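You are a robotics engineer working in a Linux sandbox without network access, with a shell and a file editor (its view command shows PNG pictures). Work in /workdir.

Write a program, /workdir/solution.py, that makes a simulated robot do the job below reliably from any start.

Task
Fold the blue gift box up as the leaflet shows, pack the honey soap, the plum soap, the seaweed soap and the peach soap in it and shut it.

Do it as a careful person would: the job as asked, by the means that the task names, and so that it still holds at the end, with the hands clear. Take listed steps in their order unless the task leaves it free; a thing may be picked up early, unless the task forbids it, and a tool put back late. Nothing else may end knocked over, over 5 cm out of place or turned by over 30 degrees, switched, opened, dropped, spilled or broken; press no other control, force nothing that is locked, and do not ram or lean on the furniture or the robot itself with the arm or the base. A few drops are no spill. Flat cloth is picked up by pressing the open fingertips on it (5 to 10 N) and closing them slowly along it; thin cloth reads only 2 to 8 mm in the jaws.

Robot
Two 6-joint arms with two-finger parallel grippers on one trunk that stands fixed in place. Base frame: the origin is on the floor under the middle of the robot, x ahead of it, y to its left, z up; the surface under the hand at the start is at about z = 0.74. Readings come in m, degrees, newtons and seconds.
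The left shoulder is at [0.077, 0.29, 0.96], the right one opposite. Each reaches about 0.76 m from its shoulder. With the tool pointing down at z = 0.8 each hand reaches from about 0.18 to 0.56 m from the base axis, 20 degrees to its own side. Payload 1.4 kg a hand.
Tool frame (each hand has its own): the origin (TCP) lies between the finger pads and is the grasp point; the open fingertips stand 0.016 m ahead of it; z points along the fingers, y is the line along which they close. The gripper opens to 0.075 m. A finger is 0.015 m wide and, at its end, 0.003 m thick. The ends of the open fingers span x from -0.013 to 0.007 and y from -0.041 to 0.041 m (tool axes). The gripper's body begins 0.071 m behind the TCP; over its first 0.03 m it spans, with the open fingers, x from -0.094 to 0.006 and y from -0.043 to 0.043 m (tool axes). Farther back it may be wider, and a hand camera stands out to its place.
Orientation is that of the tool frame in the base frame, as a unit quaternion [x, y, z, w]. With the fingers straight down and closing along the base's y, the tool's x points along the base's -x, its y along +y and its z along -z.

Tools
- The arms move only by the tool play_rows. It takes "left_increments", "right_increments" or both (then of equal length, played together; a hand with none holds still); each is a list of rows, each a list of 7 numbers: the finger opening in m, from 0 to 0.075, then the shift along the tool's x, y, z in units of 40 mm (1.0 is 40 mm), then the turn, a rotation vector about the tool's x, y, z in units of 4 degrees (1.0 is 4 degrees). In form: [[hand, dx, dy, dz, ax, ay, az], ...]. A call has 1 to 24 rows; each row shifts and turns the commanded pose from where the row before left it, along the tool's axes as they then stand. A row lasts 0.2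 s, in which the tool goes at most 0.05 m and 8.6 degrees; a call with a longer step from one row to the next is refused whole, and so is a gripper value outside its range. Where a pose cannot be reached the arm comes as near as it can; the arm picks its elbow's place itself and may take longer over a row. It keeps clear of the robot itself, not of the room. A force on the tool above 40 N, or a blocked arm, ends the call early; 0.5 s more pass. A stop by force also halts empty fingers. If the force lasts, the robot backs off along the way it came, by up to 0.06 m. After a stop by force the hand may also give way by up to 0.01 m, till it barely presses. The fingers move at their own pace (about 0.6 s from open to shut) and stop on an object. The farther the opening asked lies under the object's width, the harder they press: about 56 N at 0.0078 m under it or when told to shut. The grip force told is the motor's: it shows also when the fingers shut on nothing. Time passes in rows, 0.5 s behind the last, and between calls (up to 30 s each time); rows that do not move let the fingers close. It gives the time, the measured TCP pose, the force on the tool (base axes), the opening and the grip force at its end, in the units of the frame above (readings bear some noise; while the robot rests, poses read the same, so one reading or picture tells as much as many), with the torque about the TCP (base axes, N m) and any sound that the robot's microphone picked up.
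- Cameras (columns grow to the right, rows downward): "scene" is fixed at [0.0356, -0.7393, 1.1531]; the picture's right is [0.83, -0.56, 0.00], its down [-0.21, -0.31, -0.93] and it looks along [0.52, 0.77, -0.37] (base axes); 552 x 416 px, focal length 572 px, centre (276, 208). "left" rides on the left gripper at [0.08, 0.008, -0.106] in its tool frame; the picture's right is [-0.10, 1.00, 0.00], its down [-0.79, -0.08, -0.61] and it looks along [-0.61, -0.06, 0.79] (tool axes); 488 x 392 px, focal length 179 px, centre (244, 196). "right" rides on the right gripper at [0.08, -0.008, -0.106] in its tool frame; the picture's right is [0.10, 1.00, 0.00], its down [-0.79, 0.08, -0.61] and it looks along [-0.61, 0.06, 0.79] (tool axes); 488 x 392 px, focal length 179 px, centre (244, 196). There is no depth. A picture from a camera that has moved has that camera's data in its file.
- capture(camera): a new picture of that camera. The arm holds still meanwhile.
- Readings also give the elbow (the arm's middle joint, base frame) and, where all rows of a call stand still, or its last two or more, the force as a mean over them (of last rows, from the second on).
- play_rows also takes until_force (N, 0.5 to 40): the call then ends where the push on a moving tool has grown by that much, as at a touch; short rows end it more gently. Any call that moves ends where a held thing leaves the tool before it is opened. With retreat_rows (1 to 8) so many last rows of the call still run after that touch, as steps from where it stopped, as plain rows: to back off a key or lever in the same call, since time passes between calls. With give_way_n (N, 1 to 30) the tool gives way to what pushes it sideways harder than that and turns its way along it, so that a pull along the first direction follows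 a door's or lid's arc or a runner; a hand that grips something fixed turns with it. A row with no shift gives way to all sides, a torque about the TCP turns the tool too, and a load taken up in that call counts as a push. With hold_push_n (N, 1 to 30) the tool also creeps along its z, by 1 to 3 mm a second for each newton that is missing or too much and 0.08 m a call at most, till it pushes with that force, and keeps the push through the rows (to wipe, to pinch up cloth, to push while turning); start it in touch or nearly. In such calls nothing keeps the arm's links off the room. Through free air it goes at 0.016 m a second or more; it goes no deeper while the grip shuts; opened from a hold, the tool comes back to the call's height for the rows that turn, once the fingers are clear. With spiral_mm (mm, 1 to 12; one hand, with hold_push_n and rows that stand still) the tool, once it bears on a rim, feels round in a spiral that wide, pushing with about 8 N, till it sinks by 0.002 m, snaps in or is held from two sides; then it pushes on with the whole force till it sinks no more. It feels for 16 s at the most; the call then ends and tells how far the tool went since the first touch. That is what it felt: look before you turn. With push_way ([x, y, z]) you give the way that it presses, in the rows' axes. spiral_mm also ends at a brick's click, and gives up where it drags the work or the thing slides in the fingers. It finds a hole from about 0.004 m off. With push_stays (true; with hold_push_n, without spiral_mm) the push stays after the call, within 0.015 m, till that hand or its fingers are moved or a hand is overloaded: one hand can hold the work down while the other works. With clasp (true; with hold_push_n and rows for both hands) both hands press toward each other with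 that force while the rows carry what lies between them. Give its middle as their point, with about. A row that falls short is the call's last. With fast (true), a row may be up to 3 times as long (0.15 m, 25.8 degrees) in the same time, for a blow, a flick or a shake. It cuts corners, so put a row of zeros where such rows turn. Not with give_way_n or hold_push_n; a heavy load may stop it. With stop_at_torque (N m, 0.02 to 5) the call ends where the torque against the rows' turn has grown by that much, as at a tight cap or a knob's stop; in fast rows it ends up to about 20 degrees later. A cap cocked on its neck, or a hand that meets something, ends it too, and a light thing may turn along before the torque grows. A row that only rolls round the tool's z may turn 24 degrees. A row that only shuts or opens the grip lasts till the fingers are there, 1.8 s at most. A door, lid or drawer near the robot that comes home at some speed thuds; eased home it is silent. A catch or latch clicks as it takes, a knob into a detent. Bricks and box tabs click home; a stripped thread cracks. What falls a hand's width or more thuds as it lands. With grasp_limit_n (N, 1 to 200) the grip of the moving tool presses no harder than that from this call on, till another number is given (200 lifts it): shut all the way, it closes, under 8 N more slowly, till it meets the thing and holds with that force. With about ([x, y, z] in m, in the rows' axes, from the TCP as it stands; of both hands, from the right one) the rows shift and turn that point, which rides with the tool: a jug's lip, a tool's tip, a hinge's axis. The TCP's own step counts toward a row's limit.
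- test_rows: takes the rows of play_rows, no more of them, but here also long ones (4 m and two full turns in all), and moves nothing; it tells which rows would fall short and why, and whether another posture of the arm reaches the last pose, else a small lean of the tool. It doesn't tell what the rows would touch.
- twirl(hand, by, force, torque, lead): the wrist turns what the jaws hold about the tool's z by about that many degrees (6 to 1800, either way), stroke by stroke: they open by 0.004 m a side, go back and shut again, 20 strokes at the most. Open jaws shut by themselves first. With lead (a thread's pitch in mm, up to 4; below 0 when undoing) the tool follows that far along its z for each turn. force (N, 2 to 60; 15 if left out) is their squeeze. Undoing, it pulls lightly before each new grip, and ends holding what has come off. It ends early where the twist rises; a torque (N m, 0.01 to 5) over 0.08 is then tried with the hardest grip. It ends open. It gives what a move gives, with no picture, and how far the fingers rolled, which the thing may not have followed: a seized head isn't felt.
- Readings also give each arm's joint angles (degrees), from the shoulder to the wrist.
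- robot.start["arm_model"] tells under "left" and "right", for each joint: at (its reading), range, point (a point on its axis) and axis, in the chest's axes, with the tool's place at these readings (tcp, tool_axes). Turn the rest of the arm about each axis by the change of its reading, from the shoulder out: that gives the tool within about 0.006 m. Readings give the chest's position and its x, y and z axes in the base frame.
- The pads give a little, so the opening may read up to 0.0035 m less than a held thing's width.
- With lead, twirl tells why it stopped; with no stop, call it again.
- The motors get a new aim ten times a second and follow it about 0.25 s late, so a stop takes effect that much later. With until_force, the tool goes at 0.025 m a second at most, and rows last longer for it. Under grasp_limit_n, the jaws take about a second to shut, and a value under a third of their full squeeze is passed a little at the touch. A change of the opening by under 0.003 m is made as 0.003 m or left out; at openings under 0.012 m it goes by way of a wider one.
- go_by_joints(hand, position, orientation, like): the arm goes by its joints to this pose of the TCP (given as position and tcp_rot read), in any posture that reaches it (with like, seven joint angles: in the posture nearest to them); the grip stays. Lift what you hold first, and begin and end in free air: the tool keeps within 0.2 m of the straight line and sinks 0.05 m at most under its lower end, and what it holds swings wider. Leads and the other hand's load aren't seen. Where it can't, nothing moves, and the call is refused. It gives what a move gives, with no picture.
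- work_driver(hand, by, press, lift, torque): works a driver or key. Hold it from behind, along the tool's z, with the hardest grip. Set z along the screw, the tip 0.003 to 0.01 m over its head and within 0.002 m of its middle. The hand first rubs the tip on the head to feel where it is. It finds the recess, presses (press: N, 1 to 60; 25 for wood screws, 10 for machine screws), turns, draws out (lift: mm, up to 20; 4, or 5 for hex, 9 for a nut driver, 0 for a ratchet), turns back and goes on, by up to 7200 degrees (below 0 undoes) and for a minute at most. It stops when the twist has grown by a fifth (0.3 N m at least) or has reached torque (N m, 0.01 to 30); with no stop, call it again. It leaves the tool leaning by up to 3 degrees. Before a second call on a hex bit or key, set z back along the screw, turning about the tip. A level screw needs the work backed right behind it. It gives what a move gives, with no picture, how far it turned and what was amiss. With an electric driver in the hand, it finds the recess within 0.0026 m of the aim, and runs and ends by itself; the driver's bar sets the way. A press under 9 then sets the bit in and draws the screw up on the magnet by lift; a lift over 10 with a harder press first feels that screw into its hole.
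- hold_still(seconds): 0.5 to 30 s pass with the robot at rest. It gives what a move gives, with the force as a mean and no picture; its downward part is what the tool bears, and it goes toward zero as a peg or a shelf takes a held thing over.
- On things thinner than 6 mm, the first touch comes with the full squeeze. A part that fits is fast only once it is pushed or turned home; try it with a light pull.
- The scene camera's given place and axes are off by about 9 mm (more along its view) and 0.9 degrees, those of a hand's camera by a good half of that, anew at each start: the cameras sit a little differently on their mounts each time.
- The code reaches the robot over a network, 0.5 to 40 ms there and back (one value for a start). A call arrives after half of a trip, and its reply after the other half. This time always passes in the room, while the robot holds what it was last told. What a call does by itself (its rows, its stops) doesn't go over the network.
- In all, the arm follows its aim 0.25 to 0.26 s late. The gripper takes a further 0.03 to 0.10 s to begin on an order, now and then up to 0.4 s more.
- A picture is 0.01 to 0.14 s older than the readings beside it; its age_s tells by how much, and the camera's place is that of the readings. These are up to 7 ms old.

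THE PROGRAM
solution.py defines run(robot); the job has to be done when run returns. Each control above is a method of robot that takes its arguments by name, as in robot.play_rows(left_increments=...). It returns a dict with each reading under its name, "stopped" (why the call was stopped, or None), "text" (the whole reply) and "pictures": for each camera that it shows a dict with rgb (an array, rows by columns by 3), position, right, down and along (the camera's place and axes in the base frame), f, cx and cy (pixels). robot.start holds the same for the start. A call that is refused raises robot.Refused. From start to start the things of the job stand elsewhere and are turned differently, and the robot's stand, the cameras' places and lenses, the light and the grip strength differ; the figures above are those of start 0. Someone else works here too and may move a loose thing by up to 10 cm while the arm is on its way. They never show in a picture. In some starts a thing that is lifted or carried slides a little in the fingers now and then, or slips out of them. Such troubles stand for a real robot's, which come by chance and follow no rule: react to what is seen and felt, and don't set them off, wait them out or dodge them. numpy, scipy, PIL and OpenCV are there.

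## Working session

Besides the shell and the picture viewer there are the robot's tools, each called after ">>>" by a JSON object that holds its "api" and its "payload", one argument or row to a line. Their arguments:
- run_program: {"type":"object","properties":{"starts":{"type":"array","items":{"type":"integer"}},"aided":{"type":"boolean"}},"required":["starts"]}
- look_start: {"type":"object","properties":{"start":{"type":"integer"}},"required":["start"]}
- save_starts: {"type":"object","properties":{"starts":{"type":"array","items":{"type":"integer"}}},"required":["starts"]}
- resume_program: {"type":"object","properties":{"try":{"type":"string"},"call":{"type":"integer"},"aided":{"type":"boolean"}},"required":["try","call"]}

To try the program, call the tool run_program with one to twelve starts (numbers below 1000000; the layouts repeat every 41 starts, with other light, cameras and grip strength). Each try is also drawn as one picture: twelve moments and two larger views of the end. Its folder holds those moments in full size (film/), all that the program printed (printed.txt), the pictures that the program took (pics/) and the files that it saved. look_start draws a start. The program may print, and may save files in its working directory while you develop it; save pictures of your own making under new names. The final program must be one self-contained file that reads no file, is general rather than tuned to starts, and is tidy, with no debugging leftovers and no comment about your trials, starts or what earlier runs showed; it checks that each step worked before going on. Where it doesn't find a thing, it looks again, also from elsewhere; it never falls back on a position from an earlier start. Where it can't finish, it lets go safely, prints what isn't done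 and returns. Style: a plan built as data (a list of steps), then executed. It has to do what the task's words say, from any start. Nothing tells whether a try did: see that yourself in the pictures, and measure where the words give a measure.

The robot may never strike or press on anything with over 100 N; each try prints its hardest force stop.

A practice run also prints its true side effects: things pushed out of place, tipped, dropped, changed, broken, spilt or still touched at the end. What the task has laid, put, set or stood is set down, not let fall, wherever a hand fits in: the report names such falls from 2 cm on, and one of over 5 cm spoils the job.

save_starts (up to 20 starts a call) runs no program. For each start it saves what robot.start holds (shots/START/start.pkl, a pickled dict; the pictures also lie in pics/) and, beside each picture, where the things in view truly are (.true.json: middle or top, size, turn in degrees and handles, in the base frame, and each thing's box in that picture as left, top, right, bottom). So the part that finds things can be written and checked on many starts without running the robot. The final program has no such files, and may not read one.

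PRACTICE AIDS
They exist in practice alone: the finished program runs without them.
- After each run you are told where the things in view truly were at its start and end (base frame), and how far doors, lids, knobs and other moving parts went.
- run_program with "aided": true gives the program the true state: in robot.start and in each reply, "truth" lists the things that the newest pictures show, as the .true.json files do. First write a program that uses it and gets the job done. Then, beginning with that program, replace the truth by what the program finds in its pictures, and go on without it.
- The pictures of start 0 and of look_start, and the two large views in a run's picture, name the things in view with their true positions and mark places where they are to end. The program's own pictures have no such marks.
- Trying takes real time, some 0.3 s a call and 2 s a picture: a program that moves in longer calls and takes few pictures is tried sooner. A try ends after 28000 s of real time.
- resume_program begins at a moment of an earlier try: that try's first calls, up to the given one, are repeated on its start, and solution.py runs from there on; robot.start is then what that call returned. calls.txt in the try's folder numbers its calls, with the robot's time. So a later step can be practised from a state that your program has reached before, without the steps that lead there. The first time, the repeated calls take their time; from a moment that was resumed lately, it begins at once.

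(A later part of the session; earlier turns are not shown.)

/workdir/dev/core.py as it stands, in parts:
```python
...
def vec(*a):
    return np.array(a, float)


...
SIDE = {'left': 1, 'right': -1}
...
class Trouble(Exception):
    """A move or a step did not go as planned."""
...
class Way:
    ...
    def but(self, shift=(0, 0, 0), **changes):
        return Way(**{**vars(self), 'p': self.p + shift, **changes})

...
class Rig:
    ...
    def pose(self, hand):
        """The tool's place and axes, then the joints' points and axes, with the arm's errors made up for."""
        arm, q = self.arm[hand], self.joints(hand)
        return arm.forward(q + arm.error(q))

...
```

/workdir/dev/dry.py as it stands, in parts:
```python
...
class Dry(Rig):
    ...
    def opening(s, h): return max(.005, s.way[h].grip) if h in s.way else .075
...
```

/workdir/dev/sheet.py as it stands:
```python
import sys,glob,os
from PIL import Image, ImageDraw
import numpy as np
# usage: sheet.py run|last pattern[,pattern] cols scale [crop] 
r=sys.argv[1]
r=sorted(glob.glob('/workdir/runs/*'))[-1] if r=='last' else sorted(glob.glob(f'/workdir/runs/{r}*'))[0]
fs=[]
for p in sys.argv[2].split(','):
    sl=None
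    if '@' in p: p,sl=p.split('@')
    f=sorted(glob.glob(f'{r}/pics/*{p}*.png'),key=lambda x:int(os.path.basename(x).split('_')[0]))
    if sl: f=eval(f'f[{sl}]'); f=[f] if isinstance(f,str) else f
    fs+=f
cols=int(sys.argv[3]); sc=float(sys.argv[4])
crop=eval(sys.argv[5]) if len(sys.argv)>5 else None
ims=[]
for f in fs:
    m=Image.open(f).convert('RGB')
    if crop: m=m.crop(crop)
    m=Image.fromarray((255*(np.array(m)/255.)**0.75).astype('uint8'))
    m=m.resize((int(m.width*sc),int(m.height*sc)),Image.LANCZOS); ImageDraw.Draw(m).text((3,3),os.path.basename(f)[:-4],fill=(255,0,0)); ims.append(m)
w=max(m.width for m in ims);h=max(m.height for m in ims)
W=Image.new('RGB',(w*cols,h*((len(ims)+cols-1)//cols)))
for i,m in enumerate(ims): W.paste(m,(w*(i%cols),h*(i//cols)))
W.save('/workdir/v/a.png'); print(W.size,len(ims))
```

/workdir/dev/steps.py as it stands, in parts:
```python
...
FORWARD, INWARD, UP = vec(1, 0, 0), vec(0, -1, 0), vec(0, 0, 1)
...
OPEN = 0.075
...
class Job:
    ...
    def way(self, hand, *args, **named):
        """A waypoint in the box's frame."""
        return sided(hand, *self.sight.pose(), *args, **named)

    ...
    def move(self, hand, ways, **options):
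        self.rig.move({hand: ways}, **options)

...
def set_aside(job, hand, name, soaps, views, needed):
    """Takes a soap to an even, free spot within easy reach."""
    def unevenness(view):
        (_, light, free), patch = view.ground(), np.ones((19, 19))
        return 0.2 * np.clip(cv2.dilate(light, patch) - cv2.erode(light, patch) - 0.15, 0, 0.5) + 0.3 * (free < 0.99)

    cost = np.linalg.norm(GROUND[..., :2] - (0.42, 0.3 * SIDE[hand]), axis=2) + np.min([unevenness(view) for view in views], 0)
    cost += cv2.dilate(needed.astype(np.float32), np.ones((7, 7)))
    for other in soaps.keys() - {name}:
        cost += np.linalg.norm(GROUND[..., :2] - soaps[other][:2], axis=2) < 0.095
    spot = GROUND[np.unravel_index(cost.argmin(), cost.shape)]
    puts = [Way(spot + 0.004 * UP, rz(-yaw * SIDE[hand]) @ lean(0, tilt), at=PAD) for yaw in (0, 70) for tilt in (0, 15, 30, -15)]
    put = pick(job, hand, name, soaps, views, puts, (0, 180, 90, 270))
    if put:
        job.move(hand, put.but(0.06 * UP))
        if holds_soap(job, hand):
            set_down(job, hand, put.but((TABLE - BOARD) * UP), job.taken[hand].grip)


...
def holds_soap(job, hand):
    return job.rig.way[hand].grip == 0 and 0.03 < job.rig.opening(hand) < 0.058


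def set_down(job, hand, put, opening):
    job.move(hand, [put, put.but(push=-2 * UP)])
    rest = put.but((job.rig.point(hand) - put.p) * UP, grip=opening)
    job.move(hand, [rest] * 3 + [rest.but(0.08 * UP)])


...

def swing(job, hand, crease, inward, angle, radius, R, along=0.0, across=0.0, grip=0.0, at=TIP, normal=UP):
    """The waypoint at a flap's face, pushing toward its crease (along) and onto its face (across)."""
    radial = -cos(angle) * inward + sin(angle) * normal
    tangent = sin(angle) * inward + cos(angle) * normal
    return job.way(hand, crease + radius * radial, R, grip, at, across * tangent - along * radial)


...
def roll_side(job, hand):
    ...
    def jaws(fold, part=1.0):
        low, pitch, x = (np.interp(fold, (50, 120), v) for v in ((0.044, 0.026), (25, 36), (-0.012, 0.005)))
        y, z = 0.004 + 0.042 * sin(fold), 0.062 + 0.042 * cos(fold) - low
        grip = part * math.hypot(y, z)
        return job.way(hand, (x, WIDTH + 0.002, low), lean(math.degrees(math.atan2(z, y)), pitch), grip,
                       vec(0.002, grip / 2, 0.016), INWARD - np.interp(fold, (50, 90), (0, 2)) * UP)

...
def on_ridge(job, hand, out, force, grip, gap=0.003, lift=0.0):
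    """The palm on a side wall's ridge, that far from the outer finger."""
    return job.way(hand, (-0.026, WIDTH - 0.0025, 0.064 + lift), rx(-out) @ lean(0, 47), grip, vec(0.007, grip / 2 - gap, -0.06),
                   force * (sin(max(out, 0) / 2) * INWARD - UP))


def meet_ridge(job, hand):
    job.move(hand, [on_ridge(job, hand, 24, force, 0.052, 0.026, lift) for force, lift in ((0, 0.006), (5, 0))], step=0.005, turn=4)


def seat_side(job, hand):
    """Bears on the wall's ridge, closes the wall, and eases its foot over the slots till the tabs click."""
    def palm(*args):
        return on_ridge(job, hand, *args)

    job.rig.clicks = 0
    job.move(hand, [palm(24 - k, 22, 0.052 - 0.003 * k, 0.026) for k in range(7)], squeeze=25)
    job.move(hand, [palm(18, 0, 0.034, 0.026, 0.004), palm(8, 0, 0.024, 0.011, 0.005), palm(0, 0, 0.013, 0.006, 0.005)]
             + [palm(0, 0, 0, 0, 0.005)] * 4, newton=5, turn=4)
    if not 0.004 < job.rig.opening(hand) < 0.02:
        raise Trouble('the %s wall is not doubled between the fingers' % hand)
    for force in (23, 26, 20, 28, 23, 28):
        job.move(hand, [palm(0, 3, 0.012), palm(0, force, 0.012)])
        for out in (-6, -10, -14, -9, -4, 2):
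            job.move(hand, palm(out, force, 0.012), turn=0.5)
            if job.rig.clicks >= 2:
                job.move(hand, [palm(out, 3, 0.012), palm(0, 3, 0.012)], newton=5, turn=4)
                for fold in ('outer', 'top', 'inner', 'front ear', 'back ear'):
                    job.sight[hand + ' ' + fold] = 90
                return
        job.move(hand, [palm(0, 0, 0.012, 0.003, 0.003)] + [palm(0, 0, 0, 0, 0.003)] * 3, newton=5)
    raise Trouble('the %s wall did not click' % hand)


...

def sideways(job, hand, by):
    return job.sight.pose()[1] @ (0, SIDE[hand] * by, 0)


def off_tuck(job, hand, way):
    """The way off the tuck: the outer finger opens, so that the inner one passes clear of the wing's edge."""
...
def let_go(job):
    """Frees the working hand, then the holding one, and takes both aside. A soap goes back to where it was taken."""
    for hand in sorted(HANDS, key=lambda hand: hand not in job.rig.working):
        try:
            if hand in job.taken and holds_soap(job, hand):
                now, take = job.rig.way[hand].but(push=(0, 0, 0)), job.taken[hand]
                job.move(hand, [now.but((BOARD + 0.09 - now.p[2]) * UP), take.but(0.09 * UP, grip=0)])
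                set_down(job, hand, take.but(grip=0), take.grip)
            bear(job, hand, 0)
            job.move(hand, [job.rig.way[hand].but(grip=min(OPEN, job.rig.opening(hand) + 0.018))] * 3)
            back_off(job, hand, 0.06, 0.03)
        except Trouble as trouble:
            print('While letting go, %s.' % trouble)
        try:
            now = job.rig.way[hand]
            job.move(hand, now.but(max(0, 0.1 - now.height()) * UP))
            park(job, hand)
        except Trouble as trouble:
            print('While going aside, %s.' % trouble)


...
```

View /workdir/v/a.png

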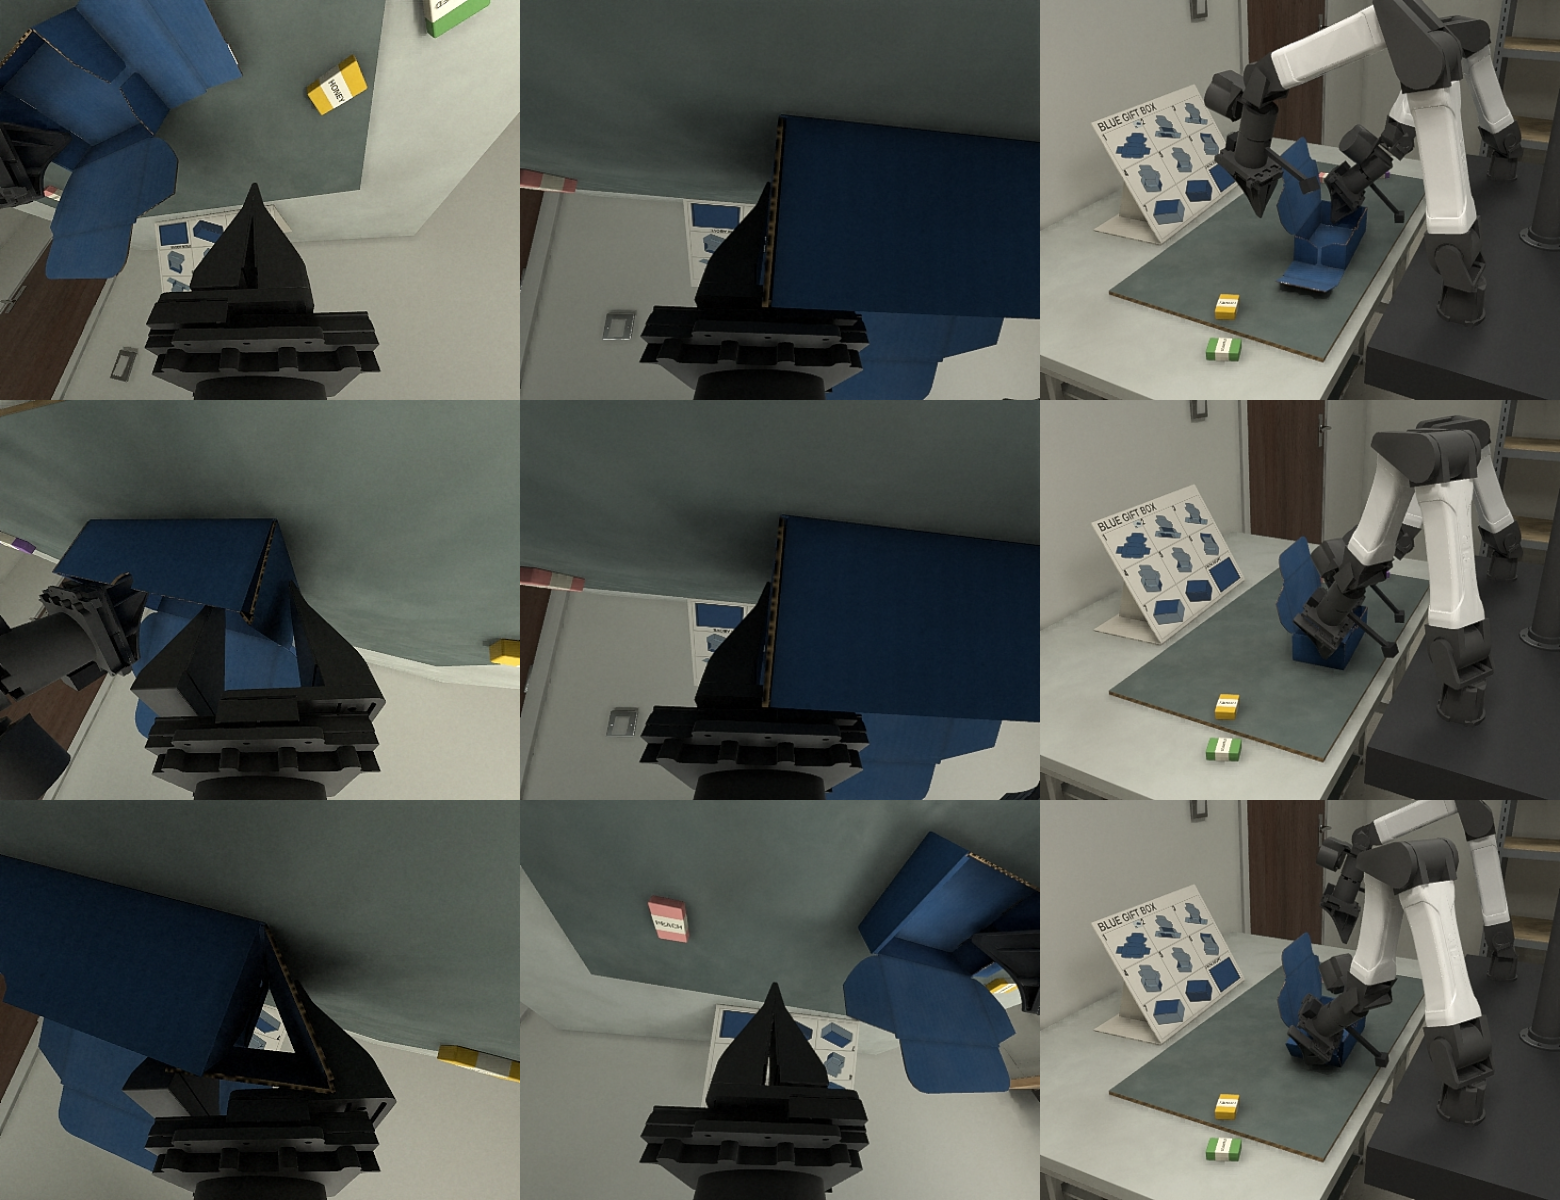

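```bash
cd /workdir; python dev/mk.py 093_start4 27 stop=29 watch=27-28 split=1 cam=left,scene retry=0; grep -h -A1 "roll_side:1290" runs/09[0-3]*/log.txt | grep "L#" | sed 's/.*q/q/' | head -40; grep -h "meet_ridge:" runs/09[0-3]*/log.txt | cut -c20- | head -40
```

```text
resume 093_start4 call 322
q0.86/366 ro=92 rt=19 ri=110 !lbe 102/91 !rt 19/13
q0.86/289 lo=89 lt=15 li=107 !li 107/125 !lbe 101/89
q0.85/367 ro=92 rt=19 ri=112 !rt 19/13
q0.85/271 lo=88 lt=13 li=105 !li 105/119
q0.75/314 ro=91 rt=15 ri=108
q0.78/272 lo=86 lt=19 li=110 !lt 19/9 !li 110/122
q0.89/390 ro=91 rt=16 ri=108
q0.84/317 lo=88 lt=16 li=109 !lt 16/10 !li 109/121
q0.85/473 ro=90 rt=16 ri=108
q0.84/256 lo=87 lt=17 li=107 !li 107/122 !lt 17/9
q0.79/430 ro=87 rt=17 ri=108 !rt 17/9 !ri 108/119
q0.82/286 lo=90 lt=18 li=110 !lt 18/10 !li 110/124
q0.93/381 ro=92 rt=17 ri=108 !rt 17/11 !ri 108/117
q0.86/266 lo=88 lt=17 li=107 !lt 17/12 !li 107/117
q0.85/379 ro=94 rt=15 ri=106
q0.83/298 lo=86 lt=16 li=107 !lt 16/10 !li 107/121
q0.88/495 ro=92 rt=18 ri=111 !rt 18/12 !lt 8/0
q0.85/302 lo=91 lt=17 li=110 !lfe 97/92 !li 110/118 !lt 17/10
q0.78/369 ro=91 rt=15 ri=108
q0.83/281 lo=86 lt=16 li=107 !lt 16/10 !li 107/123
1300 r [-26 -94  64] e[-8 -1  0] F[  5   4 -11] g51.7/0.1 
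1300 l [-26  94  64] e[-16   0  -2] F[ 11  -7 -15] g51.5/0.0 
1300 r [-26 -93  64] e[-7  0 -1] F[  5   4 -10] g51.7/0.6 
1300 l [-26  93  64] e[-16   0  -1] F[ 12  -7 -16] g51.7/0.1 
1300 r [-26 -94  64] e[-9 -2  0] F[  7   6 -14] g52.1/0.3 
1300 l [-26  93  64] e[-13  -1  -2] F[  9  -5 -15] g51.5/0.1 
1300 r [-26 -94  64] e[-8 -1  0] F[  6   5 -12] g51.7/0.2 
1300 l [-26  94  64] e[-16   1  -1] F[ 12  -7 -18] g51.5/0.0 
1300 r [-26 -94  64] e[-9  0  0] F[  7   5 -12] g52.1/0.4 
1300 l [-26  94  64] e[-17   2  -2] F[ 12  -7 -17] g51.7/0.2 
1300 r [-26 -94  64] e[-7 -1  2] F[  7   6 -15] g51.7/0.0 
1300 l [-26  94  64] e[-14   1   0] F[ 12  -8 -18] g51.8/0.2 
1300 r [-26 -93  64] e[-13  -2   0] F[ 11   8 -17] g51.7/0.8 
1300 l [-26  93  64] e[-12   9  -1] F[ 13 -10 -24] g56.5/41.2 
1300 r [-26 -94  64] e[-7  1 -1] F[  4   2 -10] g52.0/0.4 
1300 l [-26  94  64] e[-19   4  -1] F[ 12 -11 -21] g51.5/0.1 
1300 r [-26 -93  64] e[-10   0   2] F[ 10   8 -16] g51.7/0.0 
1300 l [-26  94  64] e[-12   1   1] F[ 10  -7 -18] g52.2/0.2 
1300 r [-26 -94  64] e[-5 -1  0] F[  4   4 -10] g52.0/0.5 
1300 l [-26  93  64] e[-14   2   0] F[ 12  -9 -18] g51.9/0.1 
```

>>> {"api": "resume_program", "payload": {
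  "try": "093_start4",
  "call": 322,
  "aided": true
}}

```text
start 4: the program ran to its end; ended at 555 s after 129 calls; force stops 0; side effects: gift box right side is still touched; gift box right inner is still touched; gift box left side is still touched; gift box left inner is still touched; gift box right roll is still touched; gift box left roll is still touched; picture: runs/095_start4/film.png
truly, at the start (base frame, m): blue gift box middle [0.415, -0.051, 0.75], turned -131.0 degrees; honey soap middle [0.298, 0.276, 0.758], turned -78.0 degrees; blue gift box inside top [0.418, -0.054, 0.751], turned -131.0 degrees; plum soap middle [0.403, -0.44, 0.758], turned 42.0 degrees; seaweed soap middle [0.326, 0.202, 0.758], turned -165.0 degrees; peach soap middle [0.526, -0.34, 0.758], turned 6.0 degrees; blue gift box right wall top middle [0.312, -0.171, 0.75], turned to -0.0 degrees (shut 90.0, open 0.0); blue gift box right outer wall middle [0.333, -0.147, 0.75], turned to 0.0 degrees (shut 90.0, open 0.0); blue gift box right inner wall middle [0.291, -0.195, 0.75], turned to -0.0 degrees (shut 90.0, open 0.0); blue gift box right back ear middle [0.402, -0.196, 0.75], turned to 0.0 degrees (shut 90.0, open 0.0); blue gift box front wall middle [0.35, 0.005, 0.75], turned to 0.0 degrees (shut 90.0, open 0.0); blue gift box right front ear middle [0.274, -0.086, 0.75], turned to -0.0 degrees (shut 90.0, open 0.0); blue gift box right lid wing middle [0.474, -0.247, 0.75], turned to 0.0 degrees (shut 90.0, open 0.0); blue gift box back wall middle [0.48, -0.107, 0.75], turned to -0.0 degrees (shut 90.0, open 0.0); blue gift box left front ear middle [0.428, 0.094, 0.75], turned to -0.0 degrees (shut 90.0, open 0.0); gift box work board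 middle [0.478, -0.06, 0.744], turned -90.0 degrees
truly, at the end (base frame, m): blue gift box middle [0.38, 0.004, 0.75], turned -86.0 degrees; honey soap middle [0.46, 0.317, 0.758], turned -69.0 degrees; seaweed soap middle [0.411, 0.41, 0.749], turned -158.0 degrees; peach soap middle [0.526, -0.34, 0.758], turned 7.0 degrees; blue gift box right outer wall middle [0.386, -0.091, 0.78], turned to 90.1 degrees (shut 90.0, open 0.0); blue gift box left outer wall middle [0.373, 0.102, 0.78], turned to 86.7 degrees (shut 90.0, open 0.0); blue gift box left inner wall middle [0.374, 0.08, 0.797], turned to 124.6 degrees (shut 90.0, open 0.0); blue gift box left back ear middle [0.404, 0.1, 0.778], turned to 89.4 degrees (shut 90.0, open 0.0); blue gift box left front ear middle [0.342, 0.096, 0.778], turned to 89.8 degrees (shut 90.0, open 0.0); blue gift box left wall top middle [0.373, 0.103, 0.812], turned to 6.4 degrees (shut 90.0, open 0.0); blue gift box right front ear middle [0.355, -0.091, 0.778], turned to 89.6 degrees (shut 90.0, open 0.0); gift box work board middle [0.478, -0.06, 0.744], turned -90.0 degrees; blue gift box front wall middle [0.324, 0.001, 0.78], turned to 89.9 degrees (shut 90.0, open 0.0); blue gift box right lid wing middle [0.46, -0.1, 0.863], turned to -11.4 degrees (shut 90.0, open 0.0); blue gift box left lid wing middle [0.44, 0.119, 0.865], turned to 0.1 degrees (shut 90.0, open 0.0); blue gift box lid middle [0.448, 0.009, 0.863], turned to -15.6 degrees (shut 90.0, open 0.0)
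truly, parts that move: blue gift box right wall top turns from 90 (shut) to 0 (open) degrees: -0 at the start, -0.3 to 88.2 on the way, 88.2 at the end; blue gift box right outer wall turns from 90 (shut) to 0 (open) degrees: 0 at the start, 0 to 90.5 on the way, 90.1 at the end; blue gift box right inner wall turns from 90 (shut) to 0 (open) degrees: -0 at the start, -0 to 143.3 on the way, 92.3 at the end; blue gift box right back ear turns from 90 (shut) to 0 (open) degrees: 0 at the start, -3 to 172 on the way, 89.8 at the end; blue gift box front wall turns from 90 (shut) to 0 (open) degrees: 0 at the start, 0 to 165.4 on the way, 89.9 at the end; blue gift box right front ear turns from 90 (shut) to 0 (open) degrees: -0 at the start, -77.9 to 172 on the way, 89.6 at the end; blue gift box right lid wing turns from 90 (shut) to 0 (open) degrees: 0 at the start, -71.8 to 82.4 on the way, -11.4 at the end; blue gift box back wall turns from 90 (shut) to 0 (open) degrees: -0 at the start, -0 to 133.7 on the way, 91.1 at the end
```

```bash
cd /workdir; dev/L 095 27 28 | tail -22; dev/L 095 27 28 | sed -n '20,22p'; python dev/sheet.py 095 "left@-9:" 3 1.0
```

```text
  m#394 roll_side:1289 l [-12  98  44] e[-7 -1 -2] F[ 2 -2 -1] g56.7/0.0 lt=11.0 li=44.6 box [0.378, 0.005] 5.0 
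  m#397 roll_side:1289 l [-12  98  43] e[-7 -2 -2] F[ 3 -2 -2] g56.7/0.2 lt=12.4 li=48.0 box [0.378, 0.005] 5.0 
  m#400 roll_side:1289 l [-11  98  42] e[-7 -2 -2] F[ 2 -2 -2] g56.7/0.1 lt=13.8 li=52.1 box [0.378, 0.005] 5.0 
  m#403 roll_side:1289 l [-10  98  41] e[-8 -2 -3] F[ 3 -2 -2] g56.7/0.7 li=57.2 box [0.378, 0.005] 5.0 
  m#406 roll_side:1289 l [-9 98 40] e[-8 -2 -3] F[ 2 -1 -2] g56.7/0.1 li=64.2 box [0.378, 0.005] 5.0 
  m#409 roll_side:1289 l [-8 98 39] e[-9 -3 -3] F[ 2 -1 -2] g56.7/0.3 li=69.5 box [0.378, 0.005] 5.0 
  m#412 roll_side:1289 l [-7 98 38] e[-9 -2 -4] F[ 2 -1 -2] g56.7/0.3 li=74.7 box [0.378, 0.005] 5.0 
  m#415 roll_side:1289 l [-6 98 37] e[-9 -3 -4] F[ 2 -1 -2] g56.7/0.3 li=79.7 box [0.378, 0.005] 5.0 
  m#418 roll_side:1289 l [-5 98 36] e[-10  -2  -5] F[ 2  0 -1] g56.7/0.2 lt=13.1 li=85.3 box [0.378, 0.005] 5.0 
  m#421 roll_side:1289 l [-4 98 35] e[-12  -2  -6] F[ 2  0 -1] g56.7/0.0 li=90.8 box [0.378, 0.005] 5.0 
  m#424 roll_side:1289 l [-3 98 34] e[-12  -2  -6] F[ 2  0 -1] g54.0/1.1 li=95.9 box [0.378, 0.005] 5.0 
  m#427 roll_side:1289 l [-2 98 33] e[-13  -2  -6] F[ 2  0 -2] g54.0/0.4 lt=11.8 li=100.6 box [0.378, 0.005] 5.0 
  m#430 roll_side:1289 l [-1 98 32] e[-14  -2  -6] F[ 3 -1 -3] g54.0/0.2 li=103.7 box [0.378, 0.005] 5.0 
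  m#433 roll_side:1289 l [ 0 98 31] e[-13  -2  -6] F[ 3 -1 -3] g50.8/0.3 lt=10.7 lo=88.9 li=108.6 box [0.378, 0.005] 5.0 
  m#436 roll_side:1289 l [ 1 98 30] e[-13  -2  -6] F[ 3  0 -3] g50.8/0.4 li=112.6 box [0.378, 0.005] 5.0 
  m#439 roll_side:1289 l [ 2 98 29] e[-14  -2  -7] F[ 3  0 -3] g47.9/0.0 lo=86.8 li=117.5 box [0.378, 0.005] 5.0 
  m#442 roll_side:1289 l [ 3 98 28] e[-14  -3  -6] F[ 3  0 -3] g47.9/0.4 lfe=90.7 lt=9.8 lo=86.0 li=120.1 box [0.378, 0.005] 5.0 
  L#445 t552 roll_side:1290 (377 1 3.4) [-1.  -4.2 -1.6] q0.86/266 lo=92 lt=18 li=108 !lt 18/10 !lo 92/86 !li 108/120
STEP 28 meet_ridge left #445
  m#448 meet_ridge:1300 l [-26  94  70] e[-14   0  -5] F[ 7 -2 -6] g51.9/1.3 lfe=89.8 L=-15.6 lt=6.3 lo=86.7 li=124.8 T=-1.0 box [0.38, 0.005] 4.0 
  m#451 meet_ridge:1300 l [-26  94  64] e[-13   1   0] F[ 11  -6 -19] g51.7/0.1  box [0.38, 0.004] 4.0 
DONE 29 t555
  m#376 roll_side:1288 l [-12  98  44] e[-6  1 -5] F[ 3 -4  0] g51.9/0.1 li=28.1 box [0.379, 0.005] 5.0 
  m#379 roll_side:1288 l [-12  98  44] e[-6  1 -5] F[ 3 -3  0] g59.8/0.0 lo=89.7 box [0.378, 0.005] 5.0 
  m#382 roll_side:1289 l [-12  98  44] e[-7  0 -3] F[ 3 -4 -1] g59.8/0.1 lt=4.6 lo=90.4 li=30.0 box [0.378, 0.005] 5.0 
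(1464, 1176) 9
```

View /workdir/v/a.png

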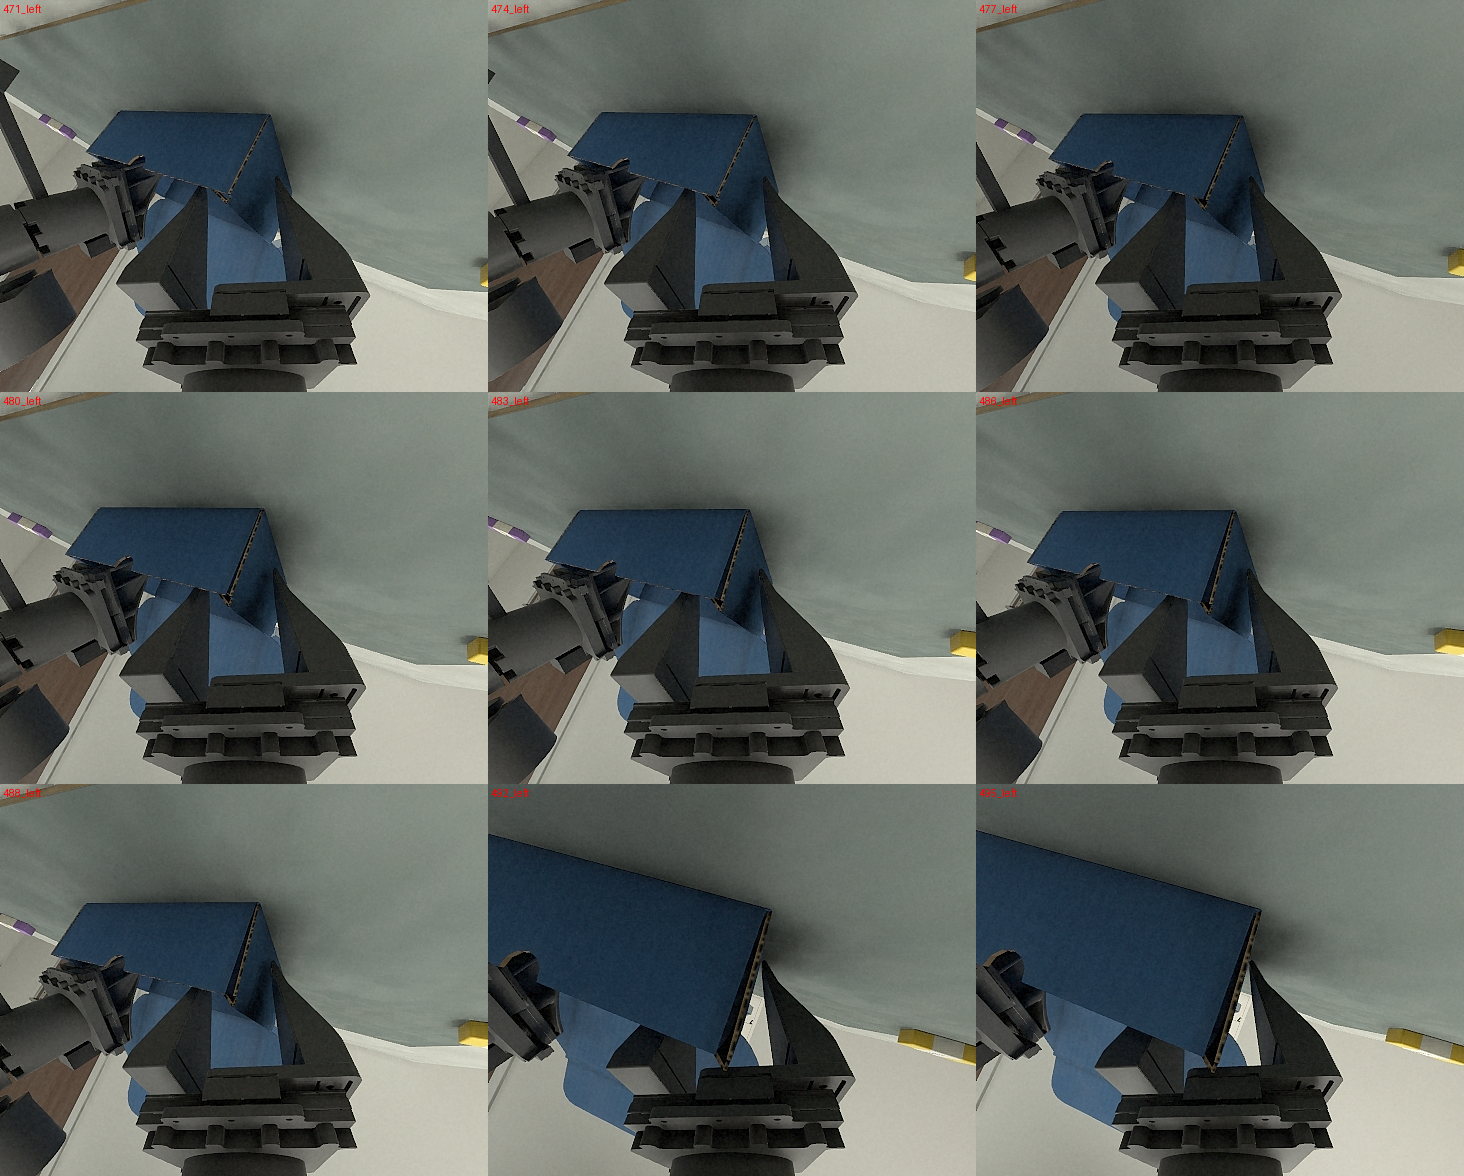

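```bash
cd /workdir; grep -h -E "seat_side:13(09|10) " runs/09[0-3]*/log.txt | cut -c20- | paste - - | head -24; cat runs/094_start5/calls.txt | sed -n '300,372p' | cut -c1-110 | grep -v capture | head -50
```

```text
309 r [-26 -94  64] e[-10   0  -5] F[  1   3 -23] g33.2/0.1 	310 r [-26 -94  69] e[-4  0 -1] F[ 2  0 -1] g5.7/23.9 
309 l [-26  94  64] e[-20  -5  -6] F[  8  -4 -26] g33.9/0.0 	310 l [-26  94  69] e[-6 -1 -4] F[1 1 2] g5.5/24.3 
309 r [-26 -93  64] e[-9  2 -4] F[  2   2 -22] g34.0/0.1 	310 r [-26 -93  69] e[-5  0 -3] F[2 0 0] g5.6/22.4 
309 l [-26  94  64] e[-20  -7  -5] F[  7  -2 -25] g33.4/0.0 	310 l [-26  94  69] e[-6  0 -4] F[2 1 1] g5.6/26.4 
309 r [-26 -94  64] e[-12  -1  -6] F[  2   3 -25] g35.0/0.0 	310 r [-26 -94  69] e[-5 -1 -3] F[ 2  0 -1] g5.6/25.9 
309 l [-26  94  64] e[-17  -6  -5] F[  5  -3 -26] g31.9/0.0 	310 l [-26  94  69] e[-6  2 -4] F[2 0 0] g5.6/25.7 
309 r [-26 -94  64] e[-11   1  -5] F[  3   3 -24] g33.3/0.0 	310 r [-26 -94  69] e[-5 -1 -2] F[ 2  0 -1] g5.5/24.7 
309 l [-26  94  64] e[-20  -4  -5] F[  8  -5 -30] g32.3/0.1 	310 l [-26  94  69] e[-6  0 -3] F[3 0 0] g5.5/25.4 
309 r [-26 -94  64] e[-13   3  -6] F[  2   2 -21] g32.7/0.1 	310 r [-26 -94  69] e[-5  1 -3] F[ 1 -1  0] g5.7/26.7 
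309 l [-26  94  64] e[-20  -7  -6] F[  8  -2 -26] g32.7/0.0 	310 l [-26  94  69] e[-6  1 -6] F[1 1 2] g5.3/26.8 
309 r [-26 -94  64] e[-11   2  -3] F[  3   4 -25] g34.4/0.1 	310 r [-26 -94  69] e[-5 -2 -4] F[1 0 1] g5.5/26.7 
309 l [-26  94  64] e[-14  -5  -3] F[  6  -4 -27] g31.5/0.0 	310 l [-26  94  69] e[-6  2 -4] F[2 0 0] g5.6/26.8 
309 r [-26 -93  64] e[-18   0  -7] F[  6   5 -27] g31.7/0.1 	310 r [-26 -93  69] e[-6 -2 -5] F[1 0 1] g5.7/25.5 
309 l [-26  93  64] e[-15   2  -5] F[  6  -5 -29] g55.2/23.9 	310 l [-26  93  69] e[  3 -18  11] F[ 3  4 -3] g55.4/24.7 
309 r [-26 -94  64] e[-9  2 -5] F[ -1   0 -20] g33.5/0.0 	310 r [-26 -94  69] e[-3  1 -2] F[ 1 -1  1] g5.7/26.5 
309 l [-26  94  64] e[-23  -4  -6] F[  6  -4 -28] g33.3/0.1 	310 l [-26  94  69] e[-7  2 -3] F[ 3  0 -2] g5.5/28.2 
309 r [-26 -93  64] e[-14   3  -3] F[  8   6 -28] g34.3/0.0 	310 r [-26 -93  69] e[-5 -1 -1] F[ 3  1 -2] g5.5/27.8 
309 l [-26  94  64] e[-17  -1  -4] F[  6  -4 -29] g32.3/0.0 	310 l [-26  94  69] e[-6  4 -2] F[ 3 -1 -3] g5.6/26.7 
309 r [-26 -94  64] e[-7  0 -5] F[  0   2 -21] g33.5/0.1 	310 r [-26 -94  69] e[-1 -1  0] F[ 1  0 -1] g5.7/27.1 
309 l [-26  94  64] e[-18  -5  -3] F[  8  -6 -29] g31.9/0.1 	310 l [-26  94  69] e[-5  0 -4] F[2 1 1] g5.5/26.9 
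300 507.5 s play_rows
301 508.8 s play_rows
302 510.2 s play_rows
303 510.9 s play_rows
304 516.3 s play_rows
305 517.0 s play_rows
306 518.4 s play_rows
307 519.8 s play_rows
308 520.5 s play_rows
309 523.3 s play_rows
313 527.5 s play_rows
314 529.8 s play_rows
315 531.4 s play_rows
316 533.2 s play_rows
317 534.6 s play_rows
318 537.2 s play_rows
322 541.8 s play_rows
323 545.6 s play_rows
324 547.7 s play_rows
325 552.5 s play_rows
329 555.3 s play_rows
330 557.0 s play_rows
331 558.3 s play_rows
332 561.6 s play_rows
336 564.9 s play_rows
337 567.5 s play_rows
338 569.3 s play_rows
339 571.5 s play_rows
340 574.5 s play_rows
341 577.3 s play_rows
342 578.5 s play_rows
343 580.5 s play_rows
344 581.8 s play_rows
345 583.2 s play_rows
346 586.5 s play_rows
350 590.2 s play_rows
351 591.8 s play_rows
352 595.5 s play_rows
353 596.3 s play_rows
354 598.9 s play_rows
355 599.8 s play_rows
356 601.1 s play_rows
357 602.5 s play_rows
358 606.9 s play_rows
362 608.3 s play_rows
364 609.3 s play_rows
366 610.5 s play_rows
368 614.1 s play_rows
370 615.7 s play_rows
371 617.2 s play_rows
```

```bash
cd /workdir; python - <<'E'
import re
p='/workdir/dev/steps.py'; s=open(p).read()
def rep(a,b):
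    global s
    assert s.count(a)==1,(a,s.count(a)); s=s.replace(a,b)
rep("vec(0.002, grip / 2, 0.016), INWARD - np.interp(fold, (50, 90), (0, 2)) * UP)",
    "vec(0.002, grip / 2, 0.016), np.interp(fold, (70, 112), (1, 3)) * INWARD - np.interp(fold, (50, 90), (0, 2)) * UP)")
rep('''    job.move(hand, [on_ridge(job, hand, 24, force, 0.052, 0.026, lift) for force, lift in ((0, 0.006), (5, 0))], step=0.005, turn=4)
''','''    """Sets the palm on the curled wall's ridge, while the outer finger keeps the wall upright."""
    above, on = (on_ridge(job, hand, 24, force, 0.044, 0.026, lift) for force, lift in ((0, 0.006), (5, 0)))
    job.move(hand, [above.but(push=sideways(job, hand, -3.5)), on], step=0.005, turn=4)
    if job.rig.opening(hand) > 0.048:
        raise Trouble('the %s wall has sprung open' % hand)
''')
rep("[palm(24 - k, 22, 0.052 - 0.003 * k, 0.026) for k in range(7)]","[palm(24 - k, 22, min(0.044, 0.049 - 0.0025 * k), 0.026) for k in range(7)]")
sw='''def sideways(job, hand, by):
    return job.sight.pose()[1] @ (0, SIDE[hand] * by, 0)


'''
rep(sw,''); rep("def swing(job",sw+"def swing(job")
rep('''    return job.rig.way[hand].grip == 0 and 0.03 < job.rig.opening(hand) < 0.058''','''    if not 0.03 < job.rig.opening(hand) < 0.058:
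        job.taken.pop(hand, None)
    return hand in job.taken''')
rep('''    job.move(hand, [rest] * 3 + [rest.but(0.08 * UP)])''','''    del job.taken[hand]
    job.move(hand, [rest] * 3 + [rest.but(0.08 * UP)])''')
rep("if hand in job.taken and holds_soap(job, hand):","if holds_soap(job, hand):")
rep("grip=min(OPEN, job.rig.opening(hand) + 0.018))","grip=OPEN if job.rig.opening(hand) > 0.004 else 0.02)")
open(p,'w').write(s)
E
dev/L 093_start9 41 43 | head -32; grep -h -E "fold_tuck" runs/093*/log.txt | grep -v STEP | cut -c1-150
```

```text
== 093_start9
STEP 41 hold_tuck left #447
  m#448 park:1001 l [ 26 239 160] e[-2  1 -5] F[1 0 2] g0.0/40.7 r [  47 -241  160] e[1 0 0] F[0 0 0] g0.0/5.3 
  L#451 t707 hold_tuck:1424 (398 5 -2.5) [-2.3  5.5  0.5] q0.84/943 L=-13 T=3 !lt 88/93
  m#452 hold_tuck:1428 l [ 75 106 186] e[ -3   3 -17] F[2 1 3] g59.7/0.0 
  m#453 hold_tuck:1429 l [ 75  66 186] e[ -4   3 -15] F[2 0 3] g59.7/0.0 
  m#454 hold_tuck:1430 l [ 75  66 186] e[ -3   2 -14] F[2 0 2] g1.2/53.3 
  m#455 hold_tuck:1431 l [ 63  66 187] e[  1   4 -17] F[ 0  1 -4] g1.2/52.9 
  L#458 t716 hold_tuck:1433 (398 5 -2.8) [-2.3  6.1  0.2] q0.87/729 L=-9 T=-2
STEP 42 fold_wing right #458
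  m#459 fold_wing:1450 r [  94 -130  109] e[ 1 -2  0] F[ 1  1 -1] g0.0/5.3 
  m#460 fold_wing:1451 r [ 42 -67 117] e[0 0 1] F[ 2  2 -1] g0.0/5.0 
  m#461 fold_wing:1452 r [ 59 -57 114] e[ 1 -4  1] F[ 7  3 -3] g0.0/5.0 
  m#462 fold_wing:1453 r [  50 -124  116] e[-1  1 -3] F[-2 -2  2] g0.0/5.3 
  m#463 back_off:991 r [  16 -164  165] e[2 1 0] F[-2 -1  1] g0.0/5.3 
  L#466 t728 fold_wing:1455 (396 4 -2.2) [-2.5  3.8 -0.2] q0.84/597 L=-10 rw=85
STEP 43 fold_tuck left #466
  m#467 park:1001 r [  48 -242  160] e[0 3 0] F[0 0 0] g0.0/5.7 
  m#468 fold_tuck:1482 l [ 45  66 173] e[-15   4 -41] F[ 3 -1  3] g1.2/52.8 
  L#471 t734 fold_tuck:1483 (396 4 -2.2) [-75.5   9.8   3.8] TILT 7 q0.00/1 L=-3 T=84 !L -3/54 !T 84/9
FAILED Trouble('the box is not where it was expected') [('fold_tuck', 1483), ('logged_look', 1691)]
  END #474 rfe=90 F=90 ro=90 rt=90 ri=90 B=91 lo=90 lt=93 li=86 lw=88 rw=90 L=54 T=9 [[0.472, -0.006, 0.759], -96.0, 7]
Trying to fold the wings and the tuck, and shut the lid, the box is not where it was expected.
  m#475 bear:995 l [ 45  66 173] e[-10   1 -30] F[2 0 4] g1.3/53.2 
  m#476 let_go:1552 l [ 45  66 173] e[ -4   2 -17] F[1 0 3] g19.2/0.6 
  m#477 back_off:991 l [ 14 117 207] e[ 1  0 -8] F[-3  3  4] g19.2/0.0 
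  m#478 let_go:1558 l [ 14 117 207] e[ 0  0 -8] F[-2  2  4] g19.2/0.1 
  m#479 park:1001 l [ 29 238 160] e[-3  1 -6] F[ 1 -1  2] g0.0/24.0 
  m#480 bear:995 r [  48 -242  160] e[0 3 0] F[0 0 0] g0.0/4.9 
  m#481 let_go:1552 r [  48 -242  160] e[0 1 0] F[0 0 0] g17.9/0.1 
  m#482 back_off:991 r [  28 -253  246] e[-2 -1 -4] F[0 0 1] g17.9/0.0 
  m#483 let_go:1558 r [  28 -253  246] e[-2 -2 -3] F[0 0 1] g17.9/0.1 
  m#477 fold_tuck:1482 l [ 45  66 173] e[1 3 0] F[ 1 -1 -2] g1.1/50.1 
  L#480 t740 fold_tuck:1483 (388 -0 -2.0) [-14.1   1.6   0. ] q0.85/776 L=-4 T=85 !li 88/93 !lw 96/89
  m#515 fold_tuck:1482 l [ 45  66 173] e[ 0  1 -1] F[ 0  0 -2] g1.1/42.1 
  L#518 t788 fold_tuck:1483 (389 0 -1.3) [ 9.4  4.1 -0.3] q0.83/844 L=-3 T=83
  m#482 fold_tuck:1482 l [ 45  66 173] e[2 1 1] F[-2  1 -2] g1.3/36.6 
  L#485 t750 fold_tuck:1483 (396 -1 -0.5) [-5.  -1.5 -0.5] q0.82/748 L=-5 T=88 !lt 87/93 !lw 94/89 !rw 96/89
  m#512 fold_tuck:1482 l [ 45  66 174] e[2 3 0] F[ 0 -1 -2] g1.1/48.8 
  L#515 t781 fold_tuck:1483 (384 2 0.3) [-13.9  -6.   -0.7] q0.82/750 L=-6 T=84 !lw 97/90 !rw 94/89
  m#606 fold_tuck:1482 l [ 45  66 173] e[1 3 0] F[ 0 -1 -2] g1.2/41.6 
  L#609 t856 fold_tuck:1483 (389 -1 -1.1) [ 0.4  1.6 -0.1] q0.85/749 L=-2 T=81 !rw 97/89
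  m#483 fold_tuck:1482 l [ 45  66 173] e[1 1 0] F[ 0  0 -2] g1.3/38.1 
  L#486 t763 fold_tuck:1483 (373 -5 -3.8) [6.6 3.  0.2] q0.85/767 L=-6 T=87 !lt 86/96 !li 89/84 !rw 85/90
  m#480 fold_tuck:1482 l [ 45  66 173] e[1 2 3] F[ 0 -1 -2] g1.1/53.1 
  L#483 t738 fold_tuck:1483 (374 4 -0.3) [-6.2 -8.6 -2.3] q0.85/661 L=-2 T=82 !rw 98/90
  m#468 fold_tuck:1482 l [ 45  66 173] e[-15   4 -41] F[ 3 -1  3] g1.2/52.8 
  L#471 t734 fold_tuck:1483 (396 4 -2.2) [-75.5   9.8   3.8] TILT 7 q0.00/1 L=-3 T=84 !L -3/54 !T 84/9
FAILED Trouble('the box is not where it was expected') [('fold_tuck', 1483), ('logged_look', 1691)]
```

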